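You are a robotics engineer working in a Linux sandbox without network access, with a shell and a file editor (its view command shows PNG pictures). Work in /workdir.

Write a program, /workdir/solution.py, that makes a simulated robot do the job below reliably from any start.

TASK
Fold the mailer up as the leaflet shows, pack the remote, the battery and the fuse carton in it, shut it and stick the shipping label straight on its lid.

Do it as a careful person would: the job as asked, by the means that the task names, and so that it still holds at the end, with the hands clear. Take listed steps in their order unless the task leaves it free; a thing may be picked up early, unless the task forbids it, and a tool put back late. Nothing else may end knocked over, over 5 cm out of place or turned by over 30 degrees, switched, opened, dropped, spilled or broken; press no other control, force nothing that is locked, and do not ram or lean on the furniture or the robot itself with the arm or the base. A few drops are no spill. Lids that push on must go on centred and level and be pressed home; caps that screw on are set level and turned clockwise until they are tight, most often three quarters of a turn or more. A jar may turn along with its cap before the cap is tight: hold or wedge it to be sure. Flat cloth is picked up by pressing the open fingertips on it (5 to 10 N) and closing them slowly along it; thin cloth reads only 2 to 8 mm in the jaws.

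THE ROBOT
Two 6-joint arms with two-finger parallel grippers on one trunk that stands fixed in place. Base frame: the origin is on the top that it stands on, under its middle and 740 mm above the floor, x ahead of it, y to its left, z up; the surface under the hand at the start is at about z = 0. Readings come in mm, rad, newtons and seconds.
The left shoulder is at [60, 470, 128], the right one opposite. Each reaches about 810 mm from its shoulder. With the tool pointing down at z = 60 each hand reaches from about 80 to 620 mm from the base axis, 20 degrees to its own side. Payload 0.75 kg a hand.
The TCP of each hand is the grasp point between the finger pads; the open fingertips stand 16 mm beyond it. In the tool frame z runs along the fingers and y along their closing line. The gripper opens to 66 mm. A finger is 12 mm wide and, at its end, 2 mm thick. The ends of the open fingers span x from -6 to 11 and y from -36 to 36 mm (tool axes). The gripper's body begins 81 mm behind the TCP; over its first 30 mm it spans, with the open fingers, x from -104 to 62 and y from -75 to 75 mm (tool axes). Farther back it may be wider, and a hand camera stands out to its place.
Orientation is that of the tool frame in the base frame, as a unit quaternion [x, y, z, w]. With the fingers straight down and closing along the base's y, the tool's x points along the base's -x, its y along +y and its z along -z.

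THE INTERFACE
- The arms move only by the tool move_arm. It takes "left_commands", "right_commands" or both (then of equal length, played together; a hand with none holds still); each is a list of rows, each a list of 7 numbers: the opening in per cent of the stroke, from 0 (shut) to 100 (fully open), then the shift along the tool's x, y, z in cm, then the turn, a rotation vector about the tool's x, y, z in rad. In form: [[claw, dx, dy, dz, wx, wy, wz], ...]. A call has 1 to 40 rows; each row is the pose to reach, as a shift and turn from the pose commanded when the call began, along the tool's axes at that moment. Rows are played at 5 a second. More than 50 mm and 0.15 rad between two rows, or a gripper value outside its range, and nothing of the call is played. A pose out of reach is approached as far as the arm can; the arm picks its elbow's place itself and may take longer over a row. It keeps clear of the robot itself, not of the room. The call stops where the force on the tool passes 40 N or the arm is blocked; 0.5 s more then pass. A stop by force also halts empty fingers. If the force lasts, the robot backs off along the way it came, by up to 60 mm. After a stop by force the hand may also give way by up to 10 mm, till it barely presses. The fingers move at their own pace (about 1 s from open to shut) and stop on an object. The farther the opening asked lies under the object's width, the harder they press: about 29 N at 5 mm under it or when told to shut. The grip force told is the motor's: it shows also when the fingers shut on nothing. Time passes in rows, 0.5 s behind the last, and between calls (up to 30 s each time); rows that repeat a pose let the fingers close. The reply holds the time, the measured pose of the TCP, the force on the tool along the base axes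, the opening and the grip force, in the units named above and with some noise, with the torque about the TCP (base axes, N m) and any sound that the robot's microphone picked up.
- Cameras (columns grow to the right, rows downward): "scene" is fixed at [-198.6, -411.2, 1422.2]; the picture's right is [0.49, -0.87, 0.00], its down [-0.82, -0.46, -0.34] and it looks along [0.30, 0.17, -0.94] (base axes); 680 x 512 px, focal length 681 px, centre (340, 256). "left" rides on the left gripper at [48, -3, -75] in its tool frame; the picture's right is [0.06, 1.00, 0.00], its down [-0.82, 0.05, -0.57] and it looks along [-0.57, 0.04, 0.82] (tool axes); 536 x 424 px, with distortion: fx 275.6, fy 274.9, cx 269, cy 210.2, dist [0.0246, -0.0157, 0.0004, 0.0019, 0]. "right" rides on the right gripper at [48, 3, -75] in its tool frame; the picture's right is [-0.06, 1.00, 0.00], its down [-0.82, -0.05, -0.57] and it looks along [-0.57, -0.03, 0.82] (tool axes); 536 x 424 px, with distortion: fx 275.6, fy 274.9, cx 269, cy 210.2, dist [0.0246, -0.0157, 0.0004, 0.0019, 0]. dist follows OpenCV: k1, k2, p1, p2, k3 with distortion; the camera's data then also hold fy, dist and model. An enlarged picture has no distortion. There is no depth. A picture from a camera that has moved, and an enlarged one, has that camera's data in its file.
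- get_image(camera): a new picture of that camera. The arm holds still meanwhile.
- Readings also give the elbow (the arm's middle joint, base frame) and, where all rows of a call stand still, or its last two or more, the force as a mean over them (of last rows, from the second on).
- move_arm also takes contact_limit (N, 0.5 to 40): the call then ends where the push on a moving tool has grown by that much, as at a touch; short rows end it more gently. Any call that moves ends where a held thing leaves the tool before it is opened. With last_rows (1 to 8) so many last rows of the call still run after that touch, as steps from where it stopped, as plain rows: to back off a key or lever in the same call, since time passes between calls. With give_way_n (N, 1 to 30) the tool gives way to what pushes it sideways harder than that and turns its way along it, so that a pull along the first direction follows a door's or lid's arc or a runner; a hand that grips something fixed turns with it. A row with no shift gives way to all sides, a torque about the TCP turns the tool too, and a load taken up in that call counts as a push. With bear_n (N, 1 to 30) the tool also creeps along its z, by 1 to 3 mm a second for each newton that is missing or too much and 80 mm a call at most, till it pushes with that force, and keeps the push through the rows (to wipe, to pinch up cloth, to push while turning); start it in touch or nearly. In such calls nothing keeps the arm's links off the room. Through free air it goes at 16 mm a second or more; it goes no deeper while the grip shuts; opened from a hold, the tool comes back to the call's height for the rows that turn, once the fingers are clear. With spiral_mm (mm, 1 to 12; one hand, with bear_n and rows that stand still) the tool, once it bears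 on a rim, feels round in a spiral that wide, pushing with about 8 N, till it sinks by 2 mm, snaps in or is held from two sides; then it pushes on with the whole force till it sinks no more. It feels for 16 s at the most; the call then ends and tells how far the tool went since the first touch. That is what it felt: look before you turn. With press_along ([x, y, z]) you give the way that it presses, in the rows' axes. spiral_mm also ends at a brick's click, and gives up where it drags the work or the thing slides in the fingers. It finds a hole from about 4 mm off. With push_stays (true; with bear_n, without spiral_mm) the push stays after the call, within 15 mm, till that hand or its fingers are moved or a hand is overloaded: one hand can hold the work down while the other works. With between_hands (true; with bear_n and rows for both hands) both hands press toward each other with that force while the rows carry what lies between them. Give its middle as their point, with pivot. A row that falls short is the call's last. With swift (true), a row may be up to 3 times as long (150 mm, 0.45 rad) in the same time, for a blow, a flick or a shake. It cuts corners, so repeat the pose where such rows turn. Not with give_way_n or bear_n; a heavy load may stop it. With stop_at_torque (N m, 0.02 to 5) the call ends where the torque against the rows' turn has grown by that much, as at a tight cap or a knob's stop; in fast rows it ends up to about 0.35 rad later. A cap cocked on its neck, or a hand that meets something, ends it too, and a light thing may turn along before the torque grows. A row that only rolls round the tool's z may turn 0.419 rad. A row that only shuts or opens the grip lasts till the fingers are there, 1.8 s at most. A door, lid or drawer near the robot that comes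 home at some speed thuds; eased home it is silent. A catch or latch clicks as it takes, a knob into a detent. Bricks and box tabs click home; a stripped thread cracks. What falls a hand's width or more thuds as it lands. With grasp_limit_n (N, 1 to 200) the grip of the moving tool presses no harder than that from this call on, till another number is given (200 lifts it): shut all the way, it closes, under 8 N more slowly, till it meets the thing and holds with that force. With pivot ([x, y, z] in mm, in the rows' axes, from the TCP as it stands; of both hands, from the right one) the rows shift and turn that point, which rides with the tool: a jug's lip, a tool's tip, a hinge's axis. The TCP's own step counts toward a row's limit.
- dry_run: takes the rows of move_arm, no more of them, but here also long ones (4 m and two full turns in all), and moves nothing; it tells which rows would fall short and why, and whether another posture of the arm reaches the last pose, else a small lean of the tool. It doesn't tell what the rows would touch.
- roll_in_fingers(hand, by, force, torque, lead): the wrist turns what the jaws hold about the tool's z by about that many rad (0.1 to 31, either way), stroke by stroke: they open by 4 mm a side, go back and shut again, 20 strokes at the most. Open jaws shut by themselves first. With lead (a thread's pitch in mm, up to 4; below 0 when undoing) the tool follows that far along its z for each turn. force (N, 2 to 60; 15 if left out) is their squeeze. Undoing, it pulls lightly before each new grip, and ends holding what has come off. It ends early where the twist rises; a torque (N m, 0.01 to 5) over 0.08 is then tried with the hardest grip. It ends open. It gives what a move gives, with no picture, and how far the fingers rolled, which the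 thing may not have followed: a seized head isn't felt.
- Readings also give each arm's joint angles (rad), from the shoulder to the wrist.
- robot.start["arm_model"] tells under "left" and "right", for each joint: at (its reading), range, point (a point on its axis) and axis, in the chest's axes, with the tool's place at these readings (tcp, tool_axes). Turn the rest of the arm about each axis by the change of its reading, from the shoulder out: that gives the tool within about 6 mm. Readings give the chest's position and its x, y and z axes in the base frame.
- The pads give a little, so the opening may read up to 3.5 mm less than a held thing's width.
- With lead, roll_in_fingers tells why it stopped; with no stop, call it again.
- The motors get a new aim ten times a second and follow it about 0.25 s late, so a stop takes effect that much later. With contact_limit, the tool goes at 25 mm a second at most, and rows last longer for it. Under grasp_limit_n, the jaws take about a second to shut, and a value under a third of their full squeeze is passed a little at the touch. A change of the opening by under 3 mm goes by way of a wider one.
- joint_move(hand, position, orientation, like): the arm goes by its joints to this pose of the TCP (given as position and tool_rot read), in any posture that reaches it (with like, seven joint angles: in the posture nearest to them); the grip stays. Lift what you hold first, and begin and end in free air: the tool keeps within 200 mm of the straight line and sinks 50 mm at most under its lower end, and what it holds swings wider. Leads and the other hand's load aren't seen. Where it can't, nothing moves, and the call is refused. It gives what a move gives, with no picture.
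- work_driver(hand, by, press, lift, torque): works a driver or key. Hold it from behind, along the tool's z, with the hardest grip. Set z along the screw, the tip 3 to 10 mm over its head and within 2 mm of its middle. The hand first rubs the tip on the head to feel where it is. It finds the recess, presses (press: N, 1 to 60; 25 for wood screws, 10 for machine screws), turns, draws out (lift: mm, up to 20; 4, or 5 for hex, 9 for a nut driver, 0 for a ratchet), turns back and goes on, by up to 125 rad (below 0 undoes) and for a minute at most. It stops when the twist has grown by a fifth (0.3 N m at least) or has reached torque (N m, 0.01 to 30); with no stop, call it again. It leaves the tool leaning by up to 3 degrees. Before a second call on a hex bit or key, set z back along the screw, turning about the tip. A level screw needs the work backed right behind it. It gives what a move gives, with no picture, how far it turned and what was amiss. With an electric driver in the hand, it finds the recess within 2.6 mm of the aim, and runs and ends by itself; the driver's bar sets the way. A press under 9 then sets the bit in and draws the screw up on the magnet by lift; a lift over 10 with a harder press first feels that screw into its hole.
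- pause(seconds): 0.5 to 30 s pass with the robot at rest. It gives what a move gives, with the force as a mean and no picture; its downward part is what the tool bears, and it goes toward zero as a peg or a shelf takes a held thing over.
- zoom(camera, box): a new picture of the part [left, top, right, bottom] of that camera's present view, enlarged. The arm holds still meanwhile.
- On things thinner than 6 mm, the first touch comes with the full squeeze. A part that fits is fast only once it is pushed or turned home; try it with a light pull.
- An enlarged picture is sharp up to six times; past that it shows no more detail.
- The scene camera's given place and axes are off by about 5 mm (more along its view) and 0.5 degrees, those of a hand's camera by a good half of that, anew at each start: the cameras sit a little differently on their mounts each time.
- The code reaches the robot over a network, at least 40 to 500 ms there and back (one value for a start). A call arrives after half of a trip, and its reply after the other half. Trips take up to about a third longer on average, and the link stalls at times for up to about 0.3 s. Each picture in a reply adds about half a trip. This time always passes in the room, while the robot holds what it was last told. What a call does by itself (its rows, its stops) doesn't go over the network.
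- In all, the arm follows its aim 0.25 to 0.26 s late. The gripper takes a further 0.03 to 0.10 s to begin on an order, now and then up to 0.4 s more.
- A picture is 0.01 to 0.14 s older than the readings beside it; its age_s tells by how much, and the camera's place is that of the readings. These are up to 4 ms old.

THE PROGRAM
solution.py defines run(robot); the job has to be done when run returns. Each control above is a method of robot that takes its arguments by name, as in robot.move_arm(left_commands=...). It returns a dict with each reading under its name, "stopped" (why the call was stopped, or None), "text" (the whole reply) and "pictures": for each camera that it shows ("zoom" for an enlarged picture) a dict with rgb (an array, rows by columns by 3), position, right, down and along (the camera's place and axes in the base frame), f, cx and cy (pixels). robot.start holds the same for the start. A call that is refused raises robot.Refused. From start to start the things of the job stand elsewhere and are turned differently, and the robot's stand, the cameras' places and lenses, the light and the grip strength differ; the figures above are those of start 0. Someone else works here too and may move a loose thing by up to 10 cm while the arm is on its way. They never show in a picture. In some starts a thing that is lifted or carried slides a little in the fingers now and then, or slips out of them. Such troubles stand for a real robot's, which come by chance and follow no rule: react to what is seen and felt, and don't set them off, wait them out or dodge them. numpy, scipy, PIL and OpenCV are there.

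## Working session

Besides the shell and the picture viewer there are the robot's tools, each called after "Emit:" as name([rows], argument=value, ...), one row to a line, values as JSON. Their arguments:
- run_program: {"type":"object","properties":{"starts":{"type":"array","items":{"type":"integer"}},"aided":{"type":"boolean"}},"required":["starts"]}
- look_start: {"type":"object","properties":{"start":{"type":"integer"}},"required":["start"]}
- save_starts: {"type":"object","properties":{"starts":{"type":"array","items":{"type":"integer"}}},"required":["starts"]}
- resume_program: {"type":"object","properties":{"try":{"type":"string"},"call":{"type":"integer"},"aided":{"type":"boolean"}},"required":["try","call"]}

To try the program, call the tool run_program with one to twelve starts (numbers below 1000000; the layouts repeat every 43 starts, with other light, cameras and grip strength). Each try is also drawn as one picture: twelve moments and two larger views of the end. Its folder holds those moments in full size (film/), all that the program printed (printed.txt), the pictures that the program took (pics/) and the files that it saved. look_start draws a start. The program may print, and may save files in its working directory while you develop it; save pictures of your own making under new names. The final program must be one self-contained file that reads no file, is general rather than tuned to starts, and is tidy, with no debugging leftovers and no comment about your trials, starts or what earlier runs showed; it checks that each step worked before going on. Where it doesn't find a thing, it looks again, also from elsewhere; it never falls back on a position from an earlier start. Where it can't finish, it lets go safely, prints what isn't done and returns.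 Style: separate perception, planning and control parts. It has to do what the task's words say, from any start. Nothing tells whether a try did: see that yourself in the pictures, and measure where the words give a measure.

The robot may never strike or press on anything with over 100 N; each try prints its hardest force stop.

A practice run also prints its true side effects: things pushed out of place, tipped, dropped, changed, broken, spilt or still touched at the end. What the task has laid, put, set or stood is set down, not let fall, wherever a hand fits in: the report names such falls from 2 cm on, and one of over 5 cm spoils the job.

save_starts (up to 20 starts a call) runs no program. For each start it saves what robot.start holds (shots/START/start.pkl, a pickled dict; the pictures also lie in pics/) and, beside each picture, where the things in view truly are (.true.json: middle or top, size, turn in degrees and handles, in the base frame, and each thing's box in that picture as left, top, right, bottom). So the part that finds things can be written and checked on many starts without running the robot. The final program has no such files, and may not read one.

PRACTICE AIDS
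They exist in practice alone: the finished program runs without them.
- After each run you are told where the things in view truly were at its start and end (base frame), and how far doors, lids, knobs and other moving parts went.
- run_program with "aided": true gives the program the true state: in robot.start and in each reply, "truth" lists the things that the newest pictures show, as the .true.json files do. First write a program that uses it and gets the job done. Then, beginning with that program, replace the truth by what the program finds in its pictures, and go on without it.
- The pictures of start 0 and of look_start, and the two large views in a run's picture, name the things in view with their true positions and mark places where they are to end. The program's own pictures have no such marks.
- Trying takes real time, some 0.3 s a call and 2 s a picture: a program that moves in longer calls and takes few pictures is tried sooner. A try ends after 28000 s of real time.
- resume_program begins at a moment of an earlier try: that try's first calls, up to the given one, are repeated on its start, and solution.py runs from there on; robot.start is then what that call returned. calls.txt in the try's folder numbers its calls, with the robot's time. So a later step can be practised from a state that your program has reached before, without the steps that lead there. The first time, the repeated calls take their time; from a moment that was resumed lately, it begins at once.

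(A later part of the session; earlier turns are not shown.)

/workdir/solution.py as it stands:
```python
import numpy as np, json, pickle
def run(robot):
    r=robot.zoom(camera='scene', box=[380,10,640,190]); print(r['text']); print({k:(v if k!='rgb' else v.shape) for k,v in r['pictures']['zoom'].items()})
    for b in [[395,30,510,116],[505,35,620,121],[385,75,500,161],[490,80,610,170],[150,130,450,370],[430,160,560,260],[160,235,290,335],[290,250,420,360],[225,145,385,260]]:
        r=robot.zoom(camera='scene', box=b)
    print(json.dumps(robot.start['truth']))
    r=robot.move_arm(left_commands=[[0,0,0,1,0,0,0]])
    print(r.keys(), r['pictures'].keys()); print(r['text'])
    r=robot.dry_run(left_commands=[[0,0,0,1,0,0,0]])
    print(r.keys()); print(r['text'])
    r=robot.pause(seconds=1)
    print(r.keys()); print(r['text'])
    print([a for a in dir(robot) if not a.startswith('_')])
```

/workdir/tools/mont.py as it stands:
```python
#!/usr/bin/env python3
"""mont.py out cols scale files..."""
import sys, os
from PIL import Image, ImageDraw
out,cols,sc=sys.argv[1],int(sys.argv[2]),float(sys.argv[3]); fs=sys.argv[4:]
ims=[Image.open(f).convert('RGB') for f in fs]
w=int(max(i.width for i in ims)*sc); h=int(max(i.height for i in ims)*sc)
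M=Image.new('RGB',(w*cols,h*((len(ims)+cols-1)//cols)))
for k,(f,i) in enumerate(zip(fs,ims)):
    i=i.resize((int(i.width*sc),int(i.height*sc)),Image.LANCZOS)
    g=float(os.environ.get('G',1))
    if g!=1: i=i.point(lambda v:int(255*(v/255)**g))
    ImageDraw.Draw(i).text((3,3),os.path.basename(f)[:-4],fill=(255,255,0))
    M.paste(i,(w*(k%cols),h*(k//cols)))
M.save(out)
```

View /tmp/a.png

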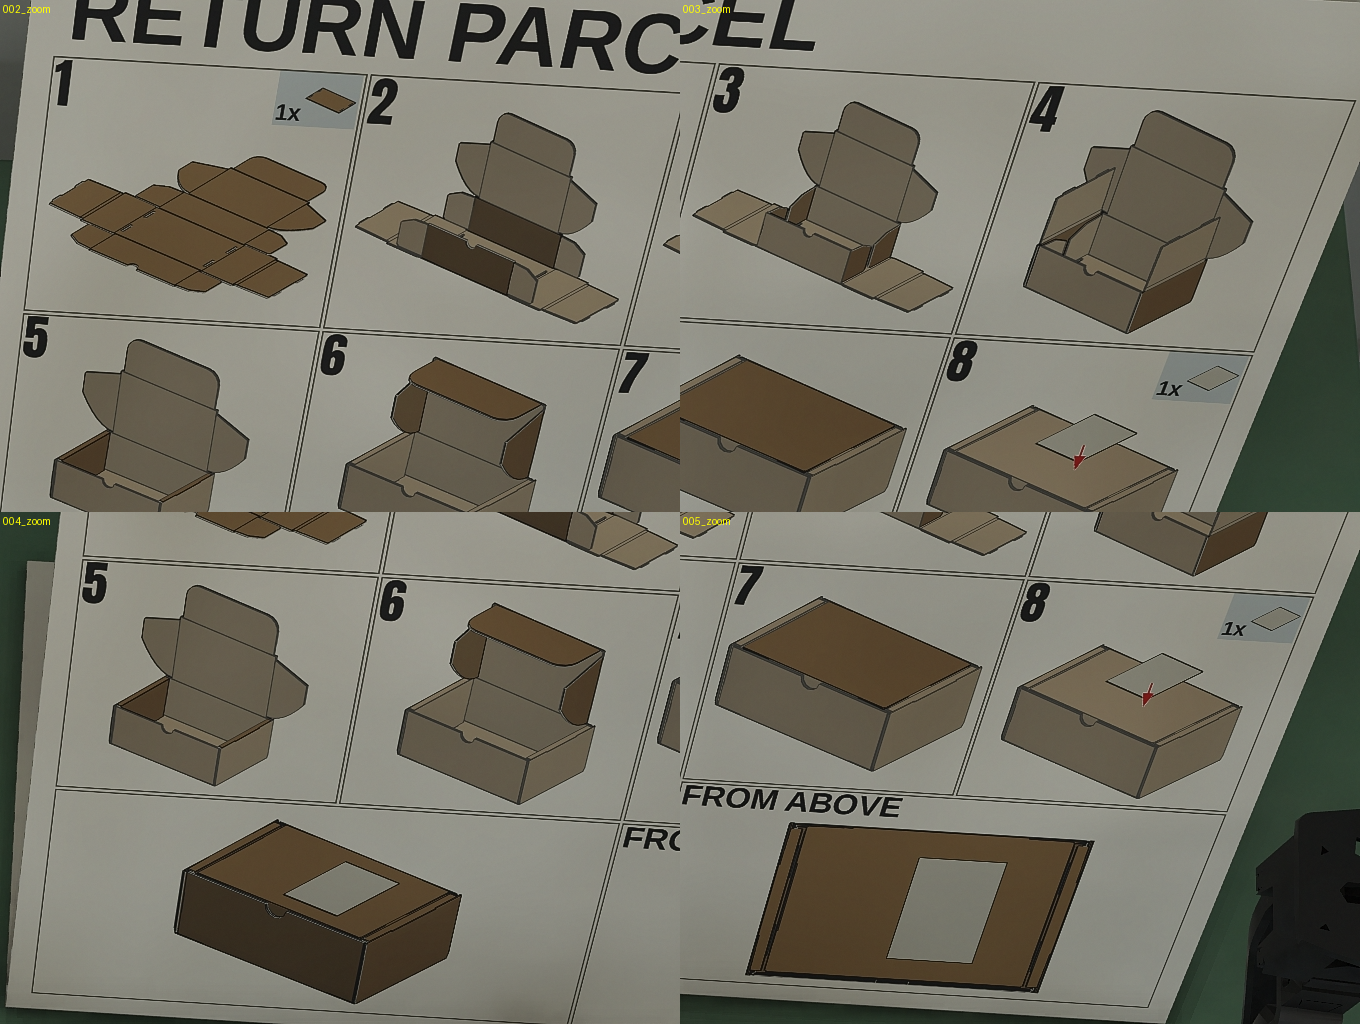

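View /tmp/b.png

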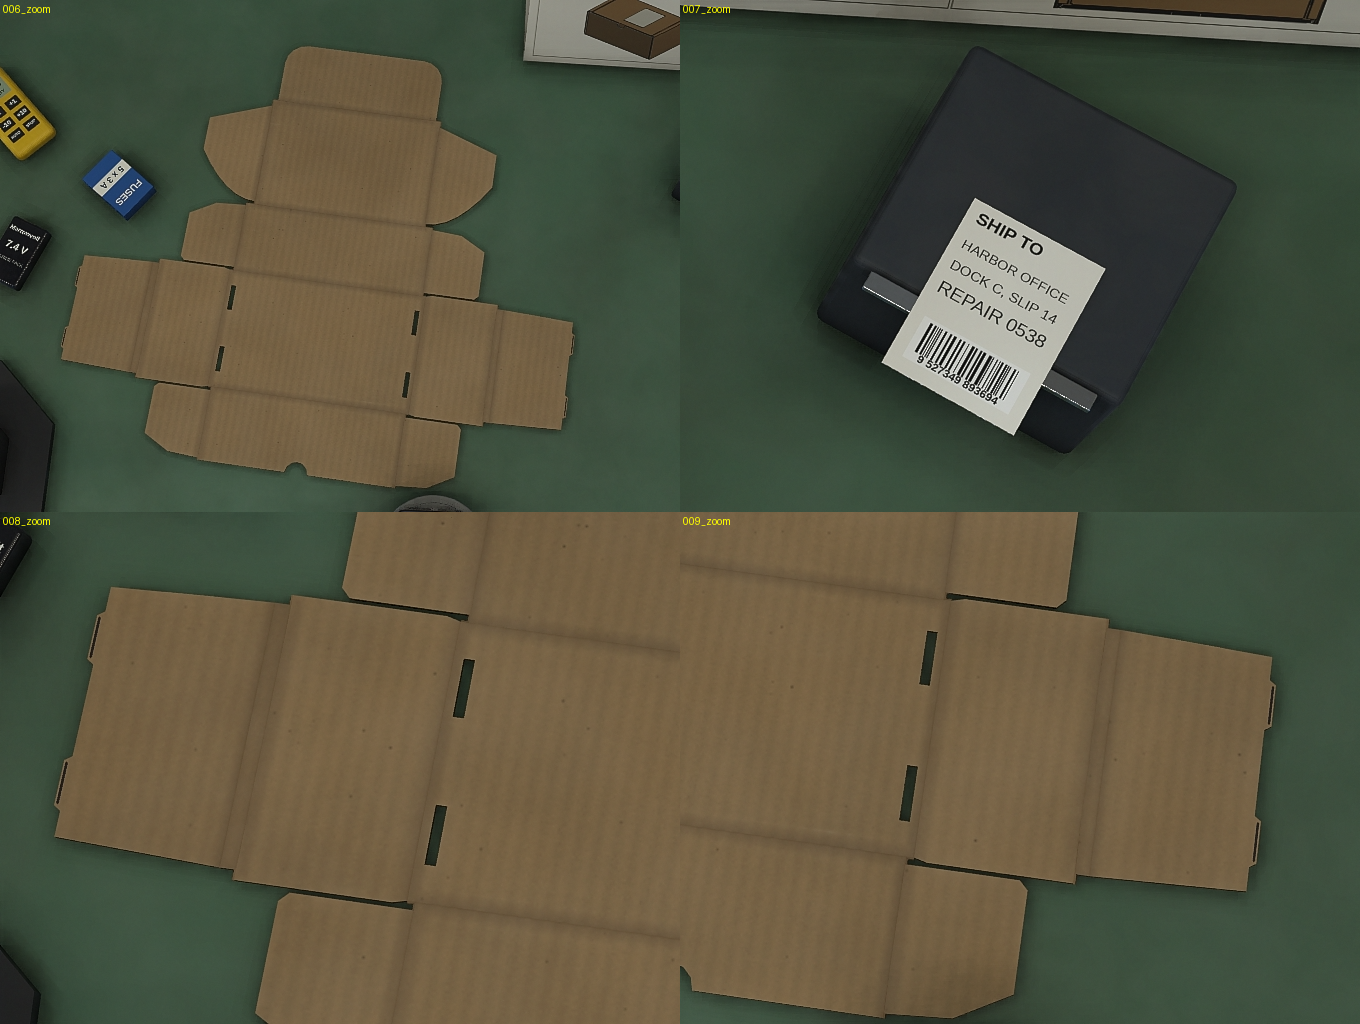

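```bash
cd /workdir; cat > /tmp/a.py <<'E'
import pickle, json, numpy as np, collections
D=collections.defaultdict(list)
F=[]
for s in range(46):
    T={}
    for c in ['scene','left','right']:
        for t in json.load(open(f'shots/{s}/pics/000_{c}.true.json'))['things']: T[t['name']]=t
    m=T['mailer']; a=np.radians(m['yaw']); R=np.array([[np.cos(a),-np.sin(a),0],[np.sin(a),np.cos(a),0],[0,0,1]]); c=np.array(m['centre'])*[1,1,0]
    for n,t in T.items():
        if 'pivot' in t:
            D[n].append(np.r_[(t['pivot']-c)@R,(t['centre']-c)@R,np.array(t['axis'])@R,((t['handles'][0]-c)@R if 'handles' in t else [0,0,0]),t['shut_open']])
    if 'leaflet' in T: print(s,T['leaflet']['centre'],T['leaflet']['yaw'],T['label feeder']['centre'],T['shipping label']['centre'])
np.set_printoptions(precision=1,suppress=True,linewidth=200)
for n in sorted(D): print(f'{n:28s}',len(D[n]),np.mean(D[n],0))
# rectify
import cv2
from PIL import Image
im=np.array(Image.open('runs/004_start25/pics/006_zoom.png').convert('RGB')); cam=json.load(open('runs/004_start25/pics/006_zoom.json'))
a=np.radians(-95);R=np.array([[np.cos(a),-np.sin(a),0],[np.sin(a),np.cos(a),0],[0,0,1]]);c=np.array([196,121,3.])
S=2.5
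u,v=np.meshgrid(np.arange(-270,270,1/S),np.arange(330,-160,-1/S))
P=np.stack([u,v,0*u],-1)@R.T+c-cam['position']
z=P@cam['along']; x=P@cam['right']/z*cam['f']+cam['cx']-.5; y=P@cam['down']/z*cam['f']+cam['cy']-.5
o=cv2.remap(im,x.astype('f4'),y.astype('f4'),cv2.INTER_CUBIC)
m=(o[...,0].astype(int)-o[...,1]>0).astype('u1')
cs,_=cv2.findContours(m,cv2.RETR_LIST,cv2.CHAIN_APPROX_NONE)
cs=sorted(cs,key=cv2.contourArea)[::-1]
p=cv2.approxPolyDP(cs[0],2,True)[:,0]
print(np.c_[p[:,0]/S-270,330-p[:,1]/S].round(1).tolist())
Image.fromarray(o).save('/tmp/a.png')
E
python3 /tmp/a.py
```

```text
11 [588.0, -352.0, 133.0] -84.0 [272.0, -346.0, 38.0] [230.0, -351.0, 75.0]
16 [555.0, -330.0, 133.0] -78.0 [204.0, -331.0, 38.0] [162.0, -340.0, 75.0]
18 [576.0, -269.0, 133.0] -95.0 [377.0, -273.0, 38.0] [335.0, -268.0, 75.0]
25 [595.0, -284.0, 133.0] -91.0 [378.0, -301.0, 38.0] [341.0, -280.0, 75.0]
28 [598.0, -441.0, 133.0] -91.0 [346.0, -294.0, 38.0] [304.0, -286.0, 75.0]
32 [573.0, -397.0, 133.0] -91.0 [323.0, -397.0, 38.0] [280.0, -390.0, 75.0]
39 [539.0, -398.0, 133.0] -75.0 [165.0, -216.0, 38.0] [122.0, -225.0, 75.0]
mailer back wall             39 [ 0.  59.   2.  -0.  94.7  2.   1.   0.   0.   0.   0.   0.  90.   0. ]
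mailer front wall            25 [  0.1 -59.    2.    0.2 -94.3   2.   -1.   -0.    0.    0.    0.    0.   90.    0. ]
mailer left back ear         39 [ -94.9   95.3    2.  -121.5   93.1    2.    -0.     1.     0.  -141.9   89.2    2.    90.     0. ]
mailer left front ear        20 [ -95.   -95.2    2.  -121.6  -93.1    2.     0.     1.     0.  -142.   -89.2    2.    90.     0. ]
mailer left inner wall       25 [-176.2    0.     2.  -211.    -0.     2.    -0.     1.     0.  -238.4   -0.1    2.    90.     0. ]
mailer left lid wing         22 [ -86.9  185.8    2.  -113.4  187.5    2.     0.     1.     0.  -140.9  198.9    2.    90.     0. ]
mailer left outer wall       33 [ -98.3   -0.     2.  -134.     0.     2.    -0.     1.     0.     0.     0.     0.    90.     0. ]
mailer left wall top         24 [-169.4   -0.1    2.  -172.8    0.     2.     0.     1.     0.     0.     0.     0.    90.     0. ]
mailer lid                   30 [ -0.2 130.    2.   -0.3 187.5   2.    1.    0.    0.    0.    0.    0.   90.    0. ]
mailer right back ear        37 [ 94.7  95.4   2.  121.4  93.4   2.    0.   -1.    0.  141.8  89.5   2.   90.    0. ]
mailer right front ear       21 [ 95.  -95.    2.  121.4 -93.    2.    0.   -1.    0.  142.  -89.    2.   90.    0. ]
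mailer right inner wall      19 [176.2   0.6   2.  211.1   0.7   2.    0.   -1.    0.  238.3   0.7   2.   90.    0. ]
mailer right lid wing        29 [ 86.7 186.    2.  113.2 187.6   2.    0.   -1.    0.  140.7 199.    2.   90.    0. ]
mailer right outer wall      36 [ 98.3   0.1   2.  134.1   0.2   2.    0.   -1.    0.    0.    0.    0.   90.    0. ]
mailer right wall top        27 [169.3   0.3   2.  172.8   0.3   2.    0.   -1.    0.    0.    0.    0.   90.    0. ]
mailer tuck flap             17 [ -0.2 244.5   2.   -0.2 276.7   2.    1.    0.    0.   -0.1 300.8   2.   90.    0. ]
[[-65.6, 291.2], [-73.2, 285.6], [-77.6, 278.0], [-79.2, 270.0], [-79.2, 231.6], [-80.4, 230.0], [-84.0, 229.2], [-85.2, 223.2], [-94.0, 219.2], [-143.2, 202.8], [-146.0, 200.0], [-146.4, 168.4], [-144.4, 163.6], [-127.2, 140.8], [-119.2, 133.2], [-106.8, 124.0], [-90.8, 117.2], [-95.2, 113.6], [-124.0, 111.6], [-148.0, 98.0], [-148.8, 53.6], [-145.2, 48.8], [-145.6, 47.6], [-167.6, 47.2], [-170.4, 43.2], [-243.2, 40.8], [-244.0, 31.6], [-246.8, 27.6], [-247.2, 10.0], [-244.4, 6.8], [-244.8, -30.4], [-247.6, -33.6], [-248.0, -51.6], [-245.2, -55.6], [-244.8, -64.8], [-172.0, -69.2], [-169.6, -73.2], [-147.6, -74.0], [-150.8, -80.0], [-151.2, -123.2], [-148.4, -126.4], [-126.0, -138.8], [-99.2, -140.8], [-95.6, -143.2], [-14.0, -144.0], [-10.8, -138.4], [-6.8, -134.8], [0.4, -133.6], [3.2, -134.4], [7.2, -138.0], [10.0, -144.0], [92.8, -145.2], [96.8, -142.8], [122.8, -141.6], [146.8, -128.8], [148.4, -126.0], [148.8, -82.4], [145.6, -78.4], [146.4, -76.8], [168.4, -76.4], [170.8, -72.8], [242.8, -70.0], [244.4, -65.6], [244.0, -60.4], [247.2, -56.4], [247.2, -38.4], [244.4, -35.6], [244.0, -15.2], [244.4, 0.8], [247.6, 5.6], [247.6, 22.4], [244.8, 26.8], [244.0, 36.0], [172.0, 39.6], [168.8,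 44.0], [148.0, 44.8], [147.2, 46.4], [150.0, 50.0], [150.4, 58.4], [150.0, 95.2], [125.2, 109.6], [98.8, 111.6], [92.8, 115.6], [106.8, 120.4], [119.2, 128.0], [138.0, 146.4], [148.0, 160.0], [150.4, 166.4], [150.4, 198.0], [139.6, 203.2], [91.2, 220.8], [90.0, 226.8], [84.8, 230.4], [85.2, 271.2], [83.6, 278.0], [80.8, 283.2], [73.6, 289.2], [64.0, 292.0], [-52.8, 293.2]]
```

```bash
cd /workdir; pip list 2>/dev/null; which gcc g++ cc
```

```text
which: no gcc in (/usr/local/sbin:/usr/local/bin:/usr/sbin:/usr/bin:/sbin:/bin)
which: no g++ in (/usr/local/sbin:/usr/local/bin:/usr/sbin:/usr/bin:/sbin:/bin)
which: no cc in (/usr/local/sbin:/usr/local/bin:/usr/sbin:/usr/bin:/sbin:/bin)
```

```bash
cd /workdir; mkdir -p exp; cat > exp/lib0.py <<'E'
import numpy as np, json, pickle, time
from scipy.spatial.transform import Rotation as Rot
np.set_printoptions(precision=1,suppress=True,linewidth=200)
A=lambda *a: np.array(a,float)
def unit(v): v=np.asarray(v,float); return v/np.linalg.norm(v)
def rv(v): return Rot.from_rotvec(v).as_matrix()
def lg(R): return Rot.from_matrix(R).as_rotvec()
def frame(z,y=None,x=None):
    z=unit(z)
    if y is not None:
        x=unit(np.cross(y,z)); return np.c_[x,np.cross(z,x),z]
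    y=unit(np.cross(z,x)); return np.c_[np.cross(y,z),y,z]
H=('left','right')
class Bot:
    def __init__(s,robot):
        s.robot=robot; s.r=robot.start; s.log=[]
        s.cmd={h:s.pose(h) for h in H}; s.claw={h:min(100,max(0,s.r[h+'_width']/.66)) for h in H}
    def pose(s,h): return np.array(s.r[h+'_position'],float),Rot.from_quat(s.r[h+'_tool_rot']).as_matrix()
    def go(s,step=30,turn=.12,**k):
        W={h:k.pop(h) for h in H if h in k}
        for h in W:
            if isinstance(W[h],tuple): W[h]=[W[h]]
        n=max(len(w) for w in W.values()); rows={h:[] for h in W}; cur={h:s.cmd[h]+(s.claw[h],) for h in W}
        for i in range(n):
            tg={}
            for h in W:
                w=W[h][min(i,len(W[h])-1)]; w=tuple(w)+(None,)*(3-len(w))
                tg[h]=tuple(c if a is None else a for a,c in zip(w,cur[h]))
            m=max(1,max(int(np.ceil(max(np.linalg.norm(tg[h][0]-cur[h][0])/step,np.linalg.norm(lg(cur[h][1].T@tg[h][1]))/turn))) for h in W))
            for h in W:
                for j in range(1,m+1):
                    rows[h].append((cur[h][0]+(tg[h][0]-cur[h][0])*j/m,cur[h][1]@rv(lg(cur[h][1].T@tg[h][1])*j/m),tg[h][2]))
            cur=tg
        N=len(next(iter(rows.values())))
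        for a in range(0,N,40):
            kw={}
            for h in W:
                p0,R0=s.cmd[h]
                kw[h+'_commands']=[[float(c),*map(float,R0.T@(p-p0)/10),*map(float,lg(R0.T@R))] for p,R,c in rows[h][a:a+40]]
            s.r=s.robot.move_arm(**kw,**k)
            for h in W:
                l=rows[h][a:a+40][-1]; s.cmd[h]=l[:2]; s.claw[h]=l[2]
            extra=[l for l in s.r['text'].split('\n') if not l.startswith(('left_','right_','chest','time_s','left joints','right joints'))]
            if extra: print('   >>',extra)
            if s.r['stopped']:
                for h in W: s.cmd[h]=s.pose(h)
                break
        return s.r
    def show(s,h,tag=''):
        p,R=s.pose(h); print(tag,h,'t',s.r['time_s'],'p',p,'err',p-s.cmd[h][0],'rot',np.degrees(lg(R@s.cmd[h][1].T)),'F',A(*s.r[h+'_force']),'w',s.r[h+'_width'])
    def zoomat(s,P,size):
        c=s.robot.start['pictures'].get('scene') or s.robot.get_image(camera='scene')['pictures']['scene']
        d=np.asarray(P)-c['position']; z=d@c['along']; x=d@c['right']/z*c['f']+c['cx']; y=d@c['down']/z*c['f']+c['cy']; r=size/2/z*c['f']
        return s.robot.zoom(camera='scene',box=[int(max(0,x-r*1.33)),int(max(0,y-r)),int(min(680,x+r*1.33)),int(min(512,y+r))])
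def angles(r):
    o=''
    for t in r.get('truth',[]):
        if t['name']=='mailer': o=f"M{t['centre']} {t['yaw']} tilt{t['tilt']} "+o
        if 'now' in t: o+=' '+''.join(w[0] for w in t['name'].split()[1:])+f"={t['now']:.0f}"
    return o
E
cat > exp/e1.py <<'E'
def run(robot):
    b=Bot(robot); c=robot.start['pictures']['scene']
    b.go(right=(A(250,-700,250),None))
    P=A(330,100,330)
    d=unit(P-c['position']); dn=A(0,0,-1); dn=unit(dn-d*(dn@d))
    for R in [frame(dn,x=-d),frame(dn,y=d)]:
        for claw in (100,0):
            b.go(left=(P,R,claw)); b.show('left')
            b.zoomat(P-R[:,2]*110,330)
            print(b.r['left_position'],b.r['left_tool_rot'])
            b.zoomat(P-R[:,2]*40,160)
            robot.get_image(camera='left')
    D=frame([0,0,-1],y=[0,1,0])
    for p in [A(300,100,150),A(300,100,200),A(300,100,150),A(300,110,150),A(300,105,150),A(300,103,150),A(300,101,150),A(300,99,150),A(302,99,150),A(304,99,150),A(306,99,150),A(306,99,152),A(306,99,154),A(306,99,156),A(306,99,158),A(306,99,160),A(306,99,165),A(300,0,100),A(300,-50,100),A(300,250,100)]:
        b.go(left=(p,D)); b.show('left',str(p))
    b.r=robot.pause(seconds=3); b.show('left')
    b.go(left=(A(300,250,-10),D),contact_limit=5); b.show('left')
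    b.go(left=(None,None)); b.show('left')
    b.go(left=(A(300,250,100),D)); b.show('left')
    b.r=robot.joint_move(hand='left',position=[300,250,120],orientation=[0,1,0,0]); b.cmd['left']=(A(300,250,120),D); b.show('left')
    b.go(left=(A(300,250,100),D)); b.show('left')
    for z in (30,25,22,19,16,13,10,5,0,-5,-10,30):
        b.go(left=(A(300,250,z),D)); b.show('left',str(z))
    print(robot.dry_run(left_commands=[[0,-50,0,0,0,0,0]])['text'])
E
cat exp/lib0.py exp/e1.py > solution.py
```

```text
(no output)
```

Emit:
run_program(starts=[13], aided=true)

```text
start 13: the program ran to its end; ended at 59 s after 56 calls; force stops 3, the hardest at 49 N; side effects: none; picture: runs/005_start13/film.png
truly, at the start (base frame, mm): mailer middle [183.0, 47.0, 2.0], turned -107.0 degrees; remote middle [447.0, 332.0, 8.0], turned 2.0 degrees; mailer inside top [187.0, 45.0, 3.0], turned -107.0 degrees; battery middle [196.0, 446.0, 8.0], turned -145.0 degrees; fuse carton middle [332.0, 398.0, 8.0], turned 68.0 degrees; shipping label middle [180.0, -285.0, 75.0], turned -124.0 degrees; mailer back wall middle [274.0, 18.0, 2.0], turned to -0.0 degrees (shut 90.0, open 0.0); mailer lid middle [362.0, -9.0, 2.0], turned to -0.0 degrees (shut 90.0, open 0.0); mailer right back ear middle [236.0, -97.0, 2.0], turned to 0.0 degrees (shut 90.0, open 0.0); mailer right lid wing middle [328.0, -118.0, 2.0], turned to 0.0 degrees (shut 90.0, open 0.0); mailer left back ear middle [309.0, 135.0, 2.0], turned to 0.0 degrees (shut 90.0, open 0.0); mailer left lid wing middle [396.0, 99.0, 2.0], turned to 0.0 degrees (shut 90.0, open 0.0); mailer tuck flap middle [447.0, -36.0, 2.0], turned to -0.0 degrees (shut 90.0, open 0.0); mailer right outer wall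 middle [143.0, -81.0, 2.0], turned to -0.0 degrees (shut 90.0, open 0.0); mailer right wall top middle [132.0, -118.0, 2.0], turned to 0.0 degrees (shut 90.0, open 0.0); mailer left outer wall middle [223.0, 175.0, 2.0], turned to -0.0 degrees (shut 90.0, open 0.0)
truly, at the end (base frame, mm): mailer middle [187.0, 43.0, 2.0], turned -108.0 degrees; remote middle [447.0, 332.0, 8.0], turned 2.0 degrees; mailer inside top [190.0, 42.0, 3.0], turned -108.0 degrees; battery middle [196.0, 446.0, 8.0], turned -145.0 degrees; fuse carton middle [332.0, 398.0, 8.0], turned 68.0 degrees; shipping label middle [180.0, -285.0, 75.0], turned -124.0 degrees; mailer left inner wall middle [250.0, 244.0, 2.0], turned to 0.2 degrees (shut 90.0, open 0.0); mailer left wall top middle [239.0, 208.0, 2.0], turned to -0.2 degrees (shut 90.0, open 0.0); mailer left outer wall middle [227.0, 171.0, 2.0], turned to 0.0 degrees (shut 90.0, open 0.0); mailer left back ear middle [312.0, 131.0, 2.0], turned to 0.0 degrees (shut 90.0, open 0.0); mailer left front ear middle [134.0, 187.0, 2.0], turned to -0.0 degrees (shut 90.0, open 0.0); mailer left lid wing middle [400.0, 95.0, 2.0], turned to 0.0 degrees (shut 90.0, open 0.0); mailer back wall middle [277.0, 15.0, 2.0], turned to 0.0 degrees (shut 90.0, open 0.0); mailer front wall middle [97.0, 72.0, 2.0], turned to -0.0 degrees (shut 90.0, open 0.0); mailer lid middle [365.0, -13.0, 2.0], turned to 0.0 degrees (shut 90.0, open 0.0); mailer tuck flap middle [450.0, -40.0, 2.0], turned to 0.0 degrees (shut 90.0, open 0.0)
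truly, parts that move: mailer back wall turns from 90 (shut) to 0 (open) degrees: -0 at the start, -0 to 0.2 on the way, 0 at the end; mailer lid turns from 90 (shut) to 0 (open) degrees: -0 at the start, -0 to -0 on the way, 0 at the end; mailer right back ear turns from 90 (shut) to 0 (open) degrees: 0 at the start, 0 to 0 on the way, 0 at the end; mailer right lid wing turns from 90 (shut) to 0 (open) degrees: 0 at the start, 0 to 0 on the way, 0 at the end; mailer left back ear turns from 90 (shut) to 0 (open) degrees: 0 at the start, 0 to 0 on the way, 0 at the end; mailer left lid wing turns from 90 (shut) to 0 (open) degrees: 0 at the start, 0 to 0 on the way, 0 at the end; mailer tuck flap turns from 90 (shut) to 0 (open) degrees: -0 at the start, -0 to -0 on the way, 0 at the end; mailer right outer wall turns from 90 (shut) to 0 (open) degrees: -0 at the start, -0 to -0 on the way, -0 at the end
[0. 0. 0.] rot [0. 0. 0.] F [-1.2  0.5  1.5] w 0.2
 left t 46.0 p [301.1 248.8  19.7] err [-0.6  0.7  0.5] rot [0.1 0.2 0. ] F [ 1.5 -0.5  0. ] w 0.2
 left t 47.2 p [297.5 254.2  91.5] err [-2.5  4.2 -8.5] rot [ 1.4  1.4 -0.1] F [-1.1 -0.1 -2.7] w 0.2
 left t 48.1 p [298.  253.7 106.1] err [ -2.    3.7 -13.9] rot [1.4 1.4 0. ] F [ 1.   0.6 -4. ] w 0.2
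 left t 48.9 p [300.3 251.2  99.6] err [ 0.3  1.2 -0.4] rot [0.2 0.1 0. ] F [0.8 0.4 2.1] w 0.2
30 left t 50.0 p [300.7 251.   31. ] err [0.7 1.  1. ] rot [0.2 0.1 0. ] F [0.5 0.2 1.3] w 0.2
25 left t 50.8 p [300.3 251.3  25.5] err [0.3 1.3 0.5] rot [0.2 0.1 0. ] F [1.6 0.2 2.7] w 0.2
22 left t 51.6 p [300.3 251.3  22.3] err [0.3 1.3 0.3] rot [0.2 0.1 0. ] F [ 1.2 -0.6  3. ] w 0.2
19 left t 52.4 p [300.2 251.1  19.5] err [0.2 1.1 0.5] rot [0.2 0.1 0. ] F [1.7 0.1 3.2] w 0.2
16 left t 53.1 p [300.2 251.1  19.2] err [0.2 1.1 3.2] rot [0.1 0.  0. ] F [-2.4  3.2 19.7] w 0.2
13 left t 53.9 p [300.3 251.1  19.1] err [0.3 1.1 6.1] rot [0.1 0.  0. ] F [-4.4  5.8 25.5] w 0.2
10 left t 54.7 p [300.3 251.   19. ] err [0.3 1.  9. ] rot [ 0.  -0.2  0. ] F [-6.2  7.2 35.4] w 0.2
   >> ['stops so far: 1, the hardest at 49 N', 'stopped in row 1 (left hand): the force on the tool passed its limit at 49 N (the readings are from after the stop); the commanded pose is now the measured one']
5 left t 55.6 p [301.  250.3  19.6] err [0. 0. 0.] rot [0. 0. 0.] F [ 0.3 -0.1  1. ] w 0.3
   >> ['stops so far: 1, the hardest at 49 N']
0 left t 56.4 p [304.3 247.5  19.3] err [ 4.3 -2.5 19.3] rot [-1.1 -1.5 -0.1] F [-8.1 10.1 34.7] w 0.2
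   >> ['stops so far: 2, the hardest at 49 N', 'stopped in row 1 (left hand): the force on the tool passed its limit at 42 N (the readings are from after the stop); the commanded pose is now the measured one']
-5 left t 57.2 p [304.5 247.3  19.8] err [0. 0. 0.] rot [0. 0. 0.] F [ 0.5 -0.3  6.2] w 0.2
   >> ['stops so far: 3, the hardest at 49 N', 'stopped in row 2 (left hand): the force on the tool passed its limit at 47 N (the readings are from after the stop); the commanded pose is now the measured one']
-10 left t 58.3 p [305.4 246.7  19.6] err [0. 0. 0.] rot [0. 0. 0.] F [0.1 0.3 7.6] w 0.2
   >> ['stops so far: 3, the hardest at 49 N']
30 left t 59.1 p [298.2 253.3  22.5] err [-1.8  3.3 -7.5] rot [ 0.8  0.6 -0.2] F [ 0.3  0.4 -4.7] w 0.2
left hand would fall short: row 1 (row 1: joint 2 at its end (1 is at the shoulder); short by 185.0 mm and 0.0 rad; no clear posture reaches the last pose from here)
```

```bash
cd /workdir; R=$(ls -d runs/* | tail -1); echo $R; cat $R/printed.txt; ls $R/pics/*.png
```

```text
runs/005_start13
 left t 8.7 p [331.4 100.7 328.5] err [ 1.4  0.7 -1.5] rot [ 0.7 -0.2 -0. ] F [-5.2  7.1 -5.4] w 66.2
[331.4, 100.7, 328.5] [-0.466, 0.883, -0.026, -0.053]
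 left t 10.6 p [331.8  99.1 327.3] err [ 1.8 -0.9 -2.7] rot [ 0.7 -0.2  0.1] F [ 3.  -1.8  3.5] w 0.3
[331.8, 99.1, 327.3] [-0.467, 0.882, -0.026, -0.053]
 left t 14.8 p [330.5  98.1 328.5] err [ 0.5 -1.9 -1.5] rot [ 0.5 -0.   0.3] F [-6.   5.3 -5.6] w 66.1
[330.5, 98.1, 328.5] [0.292, 0.955, -0.058, -0.02]
 left t 16.7 p [331.2  97.6 326.6] err [ 1.2 -2.4 -3.4] rot [ 0.8  0.1 -0. ] F [-1.3  1.4 -0.3] w 0.2
[331.2, 97.6, 326.6] [0.295, 0.954, -0.056, -0.022]
[300. 100. 150.] left t 19.2 p [302.4  99.4 143. ] err [ 2.4 -0.6 -7. ] rot [ 1.1  0.5 -0.2] F [ 2.8 -4.2  1.6] w 0.2
[300. 100. 200.] left t 20.2 p [301.6  99.4 182.3] err [  1.6  -0.6 -17.7] rot [2.2 1.  0.1] F [ 0.9  0.5 -2.8] w 0.2
[300. 100. 150.] left t 21.2 p [300.7 100.3 142. ] err [ 0.7  0.3 -8. ] rot [1.5 0.5 0.1] F [ 3.  -5.3  1.9] w 0.2
[300. 110. 150.] left t 22.0 p [299.4 108.3 136.6] err [ -0.6  -1.7 -13.4] rot [2.1 0.8 0.1] F [ 4.  -6.7  1.6] w 0.2
[300. 105. 150.] left t 22.8 p [299.7 107.7 138. ] err [ -0.3   2.7 -12. ] rot [1.7 0.7 0.1] F [-1.7  2.7 -3.5] w 0.2
[300. 103. 150.] left t 23.6 p [300.1 105.7 140.7] err [ 0.1  2.7 -9.3] rot [1.4 0.5 0.1] F [-2.3  3.6 -1.5] w 0.2
[300. 101. 150.] left t 24.3 p [299.8 103.  144.1] err [-0.2  2.  -5.9] rot [1.  0.2 0.1] F [-1.7  4.4 -1.4] w 0.2
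[300.  99. 150.] left t 25.1 p [300.3 101.  146.7] err [ 0.3  2.  -3.3] rot [ 0.7 -0.   0.1] F [-2.7  6.1 -2.3] w 0.2
[302.  99. 150.] left t 25.9 p [300.2 100.8 147.5] err [-1.8  1.8 -2.5] rot [ 0.7 -0.   0.1] F [-3.8  5.5 -1.9] w 0.2
[304.  99. 150.] left t 26.7 p [301.8  99.9 147.6] err [-2.2  0.9 -2.4] rot [ 0.6 -0.1  0.1] F [-4.2  5.1 -1.6] w 0.2
[306.  99. 150.] left t 27.5 p [304.1  99.4 147.5] err [-1.9  0.4 -2.5] rot [ 0.6 -0.1  0.1] F [-3.9  6.  -2.8] w 0.2
[306.  99. 152.] left t 28.2 p [304.3  99.8 148.6] err [-1.7  0.8 -3.4] rot [ 0.7 -0.   0.1] F [-4.2  6.3 -2.6] w 0.2
[306.  99. 154.] left t 29.0 p [304.1 100.  149.3] err [-1.9  1.  -4.7] rot [0.8 0.1 0.1] F [-2.7  4.4 -2.2] w 0.2
[306.  99. 156.] left t 29.8 p [304.4 100.1 151. ] err [-1.6  1.1 -5. ] rot [0.9 0.1 0.1] F [-3.7  5.5 -1.6] w 0.2
[306.  99. 158.] left t 30.6 p [304.3 100.1 152.5] err [-1.7  1.1 -5.5] rot [0.9 0.1 0.1] F [-3.2  5.3 -3. ] w 0.2
[306.  99. 160.] left t 31.4 p [304.7 100.1 154.5] err [-1.3  1.1 -5.5] rot [1.  0.1 0.1] F [-3.2  5.1 -2.8] w 0.2
[306.  99. 165.] left t 32.1 p [305.   99.7 159.3] err [-1.   0.7 -5.7] rot [1.  0.1 0.1] F [-3.2  4.4 -2.6] w 0.2
[300.   0. 100.] left t 33.6 p [299.    3.8  96.3] err [-1.   3.8 -3.7] rot [ 0.8 -0.1 -0. ] F [-4.8  8.4 -2. ] w 0.2
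[300. -50. 100.] left t 34.7 p [300.3 -47.8  93.5] err [ 0.3  2.2 -6.5] rot [ 0.9 -0.1 -0. ] F [-4.8 11.3 -2.1] w 0.2
[300. 250. 100.] left t 37.3 p [299.8 247.7  94.3] err [-0.2 -2.3 -5.7] rot [1.3 0.8 0.1] F [ 4.6 -4.6 -0.1] w 0.2
 left t 40.9 p [299.4 249.4  94.1] err [-0.6 -0.6 -5.9] rot [1.3 0.8 0.1] F [ 3.3 -4.1  0.7] w 0.2
   >> ["stopped in row 4 (left hand): the force on the tool changed by as much as was asked; the commanded pose now lies on the row's line, as far along as the tool got"]
 left t 45.3 p [301.7 248.1  19.2] err [0. 0. 0.] rot [0. 0. 0.] F [-1.2  0.5  1.5] w 0.2
 left t 46.0 p [301.1 248.8  19.7] err [-0.6  0.7  0.5] rot [0.1 0.2 0. ] F [ 1.5 -0.5  0. ] w 0.2
 left t 47.2 p [297.5 254.2  91.5] err [-2.5  4.2 -8.5] rot [ 1.4  1.4 -0.1] F [-1.1 -0.1 -2.7] w 0.2
 left t 48.1 p [298.  253.7 106.1] err [ -2.    3.7 -13.9] rot [1.4 1.4 0. ] F [ 1.   0.6 -4. ] w 0.2
 left t 48.9 p [300.3 251.2  99.6] err [ 0.3  1.2 -0.4] rot [0.2 0.1 0. ] F [0.8 0.4 2.1] w 0.2
30 left t 50.0 p [300.7 251.   31. ] err [0.7 1.  1. ] rot [0.2 0.1 0. ] F [0.5 0.2 1.3] w 0.2
25 left t 50.8 p [300.3 251.3  25.5] err [0.3 1.3 0.5] rot [0.2 0.1 0. ] F [1.6 0.2 2.7] w 0.2
22 left t 51.6 p [300.3 251.3  22.3] err [0.3 1.3 0.3] rot [0.2 0.1 0. ] F [ 1.2 -0.6  3. ] w 0.2
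19 left t 52.4 p [300.2 251.1  19.5] err [0.2 1.1 0.5] rot [0.2 0.1 0. ] F [1.7 0.1 3.2] w 0.2
16 left t 53.1 p [300.2 251.1  19.2] err [0.2 1.1 3.2] rot [0.1 0.  0. ] F [-2.4  3.2 19.7] w 0.2
13 left t 53.9 p [300.3 251.1  19.1] err [0.3 1.1 6.1] rot [0.1 0.  0. ] F [-4.4  5.8 25.5] w 0.2
10 left t 54.7 p [300.3 251.   19. ] err [0.3 1.  9. ] rot [ 0.  -0.2  0. ] F [-6.2  7.2 35.4] w 0.2
   >> ['stops so far: 1, the hardest at 49 N', 'stopped in row 1 (left hand): the force on the tool passed its limit at 49 N (the readings are from after the stop); the commanded pose is now the measured one']
5 left t 55.6 p [301.  250.3  19.6] err [0. 0. 0.] rot [0. 0. 0.] F [ 0.3 -0.1  1. ] w 0.3
   >> ['stops so far: 1, the hardest at 49 N']
0 left t 56.4 p [304.3 247.5  19.3] err [ 4.3 -2.5 19.3] rot [-1.1 -1.5 -0.1] F [-8.1 10.1 34.7] w 0.2
   >> ['stops so far: 2, the hardest at 49 N', 'stopped in row 1 (left hand): the force on the tool passed its limit at 42 N (the readings are from after the stop); the commanded pose is now the measured one']
-5 left t 57.2 p [304.5 247.3  19.8] err [0. 0. 0.] rot [0. 0. 0.] F [ 0.5 -0.3  6.2] w 0.2
   >> ['stops so far: 3, the hardest at 49 N', 'stopped in row 2 (left hand): the force on the tool passed its limit at 47 N (the readings are from after the stop); the commanded pose is now the measured one']
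-10 left t 58.3 p [305.4 246.7  19.6] err [0. 0. 0.] rot [0. 0. 0.] F [0.1 0.3 7.6] w 0.2
   >> ['stops so far: 3, the hardest at 49 N']
30 left t 59.1 p [298.2 253.3  22.5] err [-1.8  3.3 -7.5] rot [ 0.8  0.6 -0.2] F [ 0.3  0.4 -4.7] w 0.2
left hand would fall short: row 1 (row 1: joint 2 at its end (1 is at the shoulder); short by 185.0 mm and 0.0 rad; no clear posture reaches the last pose from here)
runs/005_start13/pics/000_left.png
runs/005_start13/pics/000_right.png
runs/005_start13/pics/000_scene.png
runs/005_start13/pics/004_zoom.png
runs/005_start13/pics/005_zoom.png
runs/005_start13/pics/006_left.png
runs/005_start13/pics/009_zoom.png
runs/005_start13/pics/010_zoom.png
runs/005_start13/pics/011_left.png
runs/005_start13/pics/013_zoom.png
runs/005_start13/pics/014_zoom.png
runs/005_start13/pics/015_left.png
runs/005_start13/pics/018_zoom.png
runs/005_start13/pics/019_zoom.png
runs/005_start13/pics/020_left.png
```

```bash
cd /workdir; P=runs/005_start13/pics; G=0.55 tools/mont.py /tmp/a.png 3 0.85 $P/004_zoom.png $P/005_zoom.png $P/006_left.png $P/013_zoom.png $P/014_zoom.png $P/019_zoom.png; ls -la --time-style=full-iso runs/005_start13 | head
```

```text
total 1232
drwxr-xr-x 4 agent agent    4096 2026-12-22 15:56:33.264221991 +0000 .
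drwxr-xr-x 4 agent agent    4096 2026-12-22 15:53:57.228228999 +0000 ..
-rw-r--r-- 1 agent agent    1020 1970-01-01 00:00:00.000000000 +0000 calls.txt
drwxr-xr-x 2 agent agent    4096 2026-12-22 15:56:33.248221992 +0000 film
-rw-r--r-- 1 agent agent 1224450 1970-01-01 00:00:00.000000000 +0000 film.png
drwxr-xr-x 2 agent agent    4096 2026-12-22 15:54:42.346223571 +0000 pics
-rw-r--r-- 1 agent agent    5761 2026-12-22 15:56:18.864222638 +0000 printed.txt
-rw-r--r-- 1 agent agent    4661 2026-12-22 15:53:57.236262734 +0000 solution.py
```

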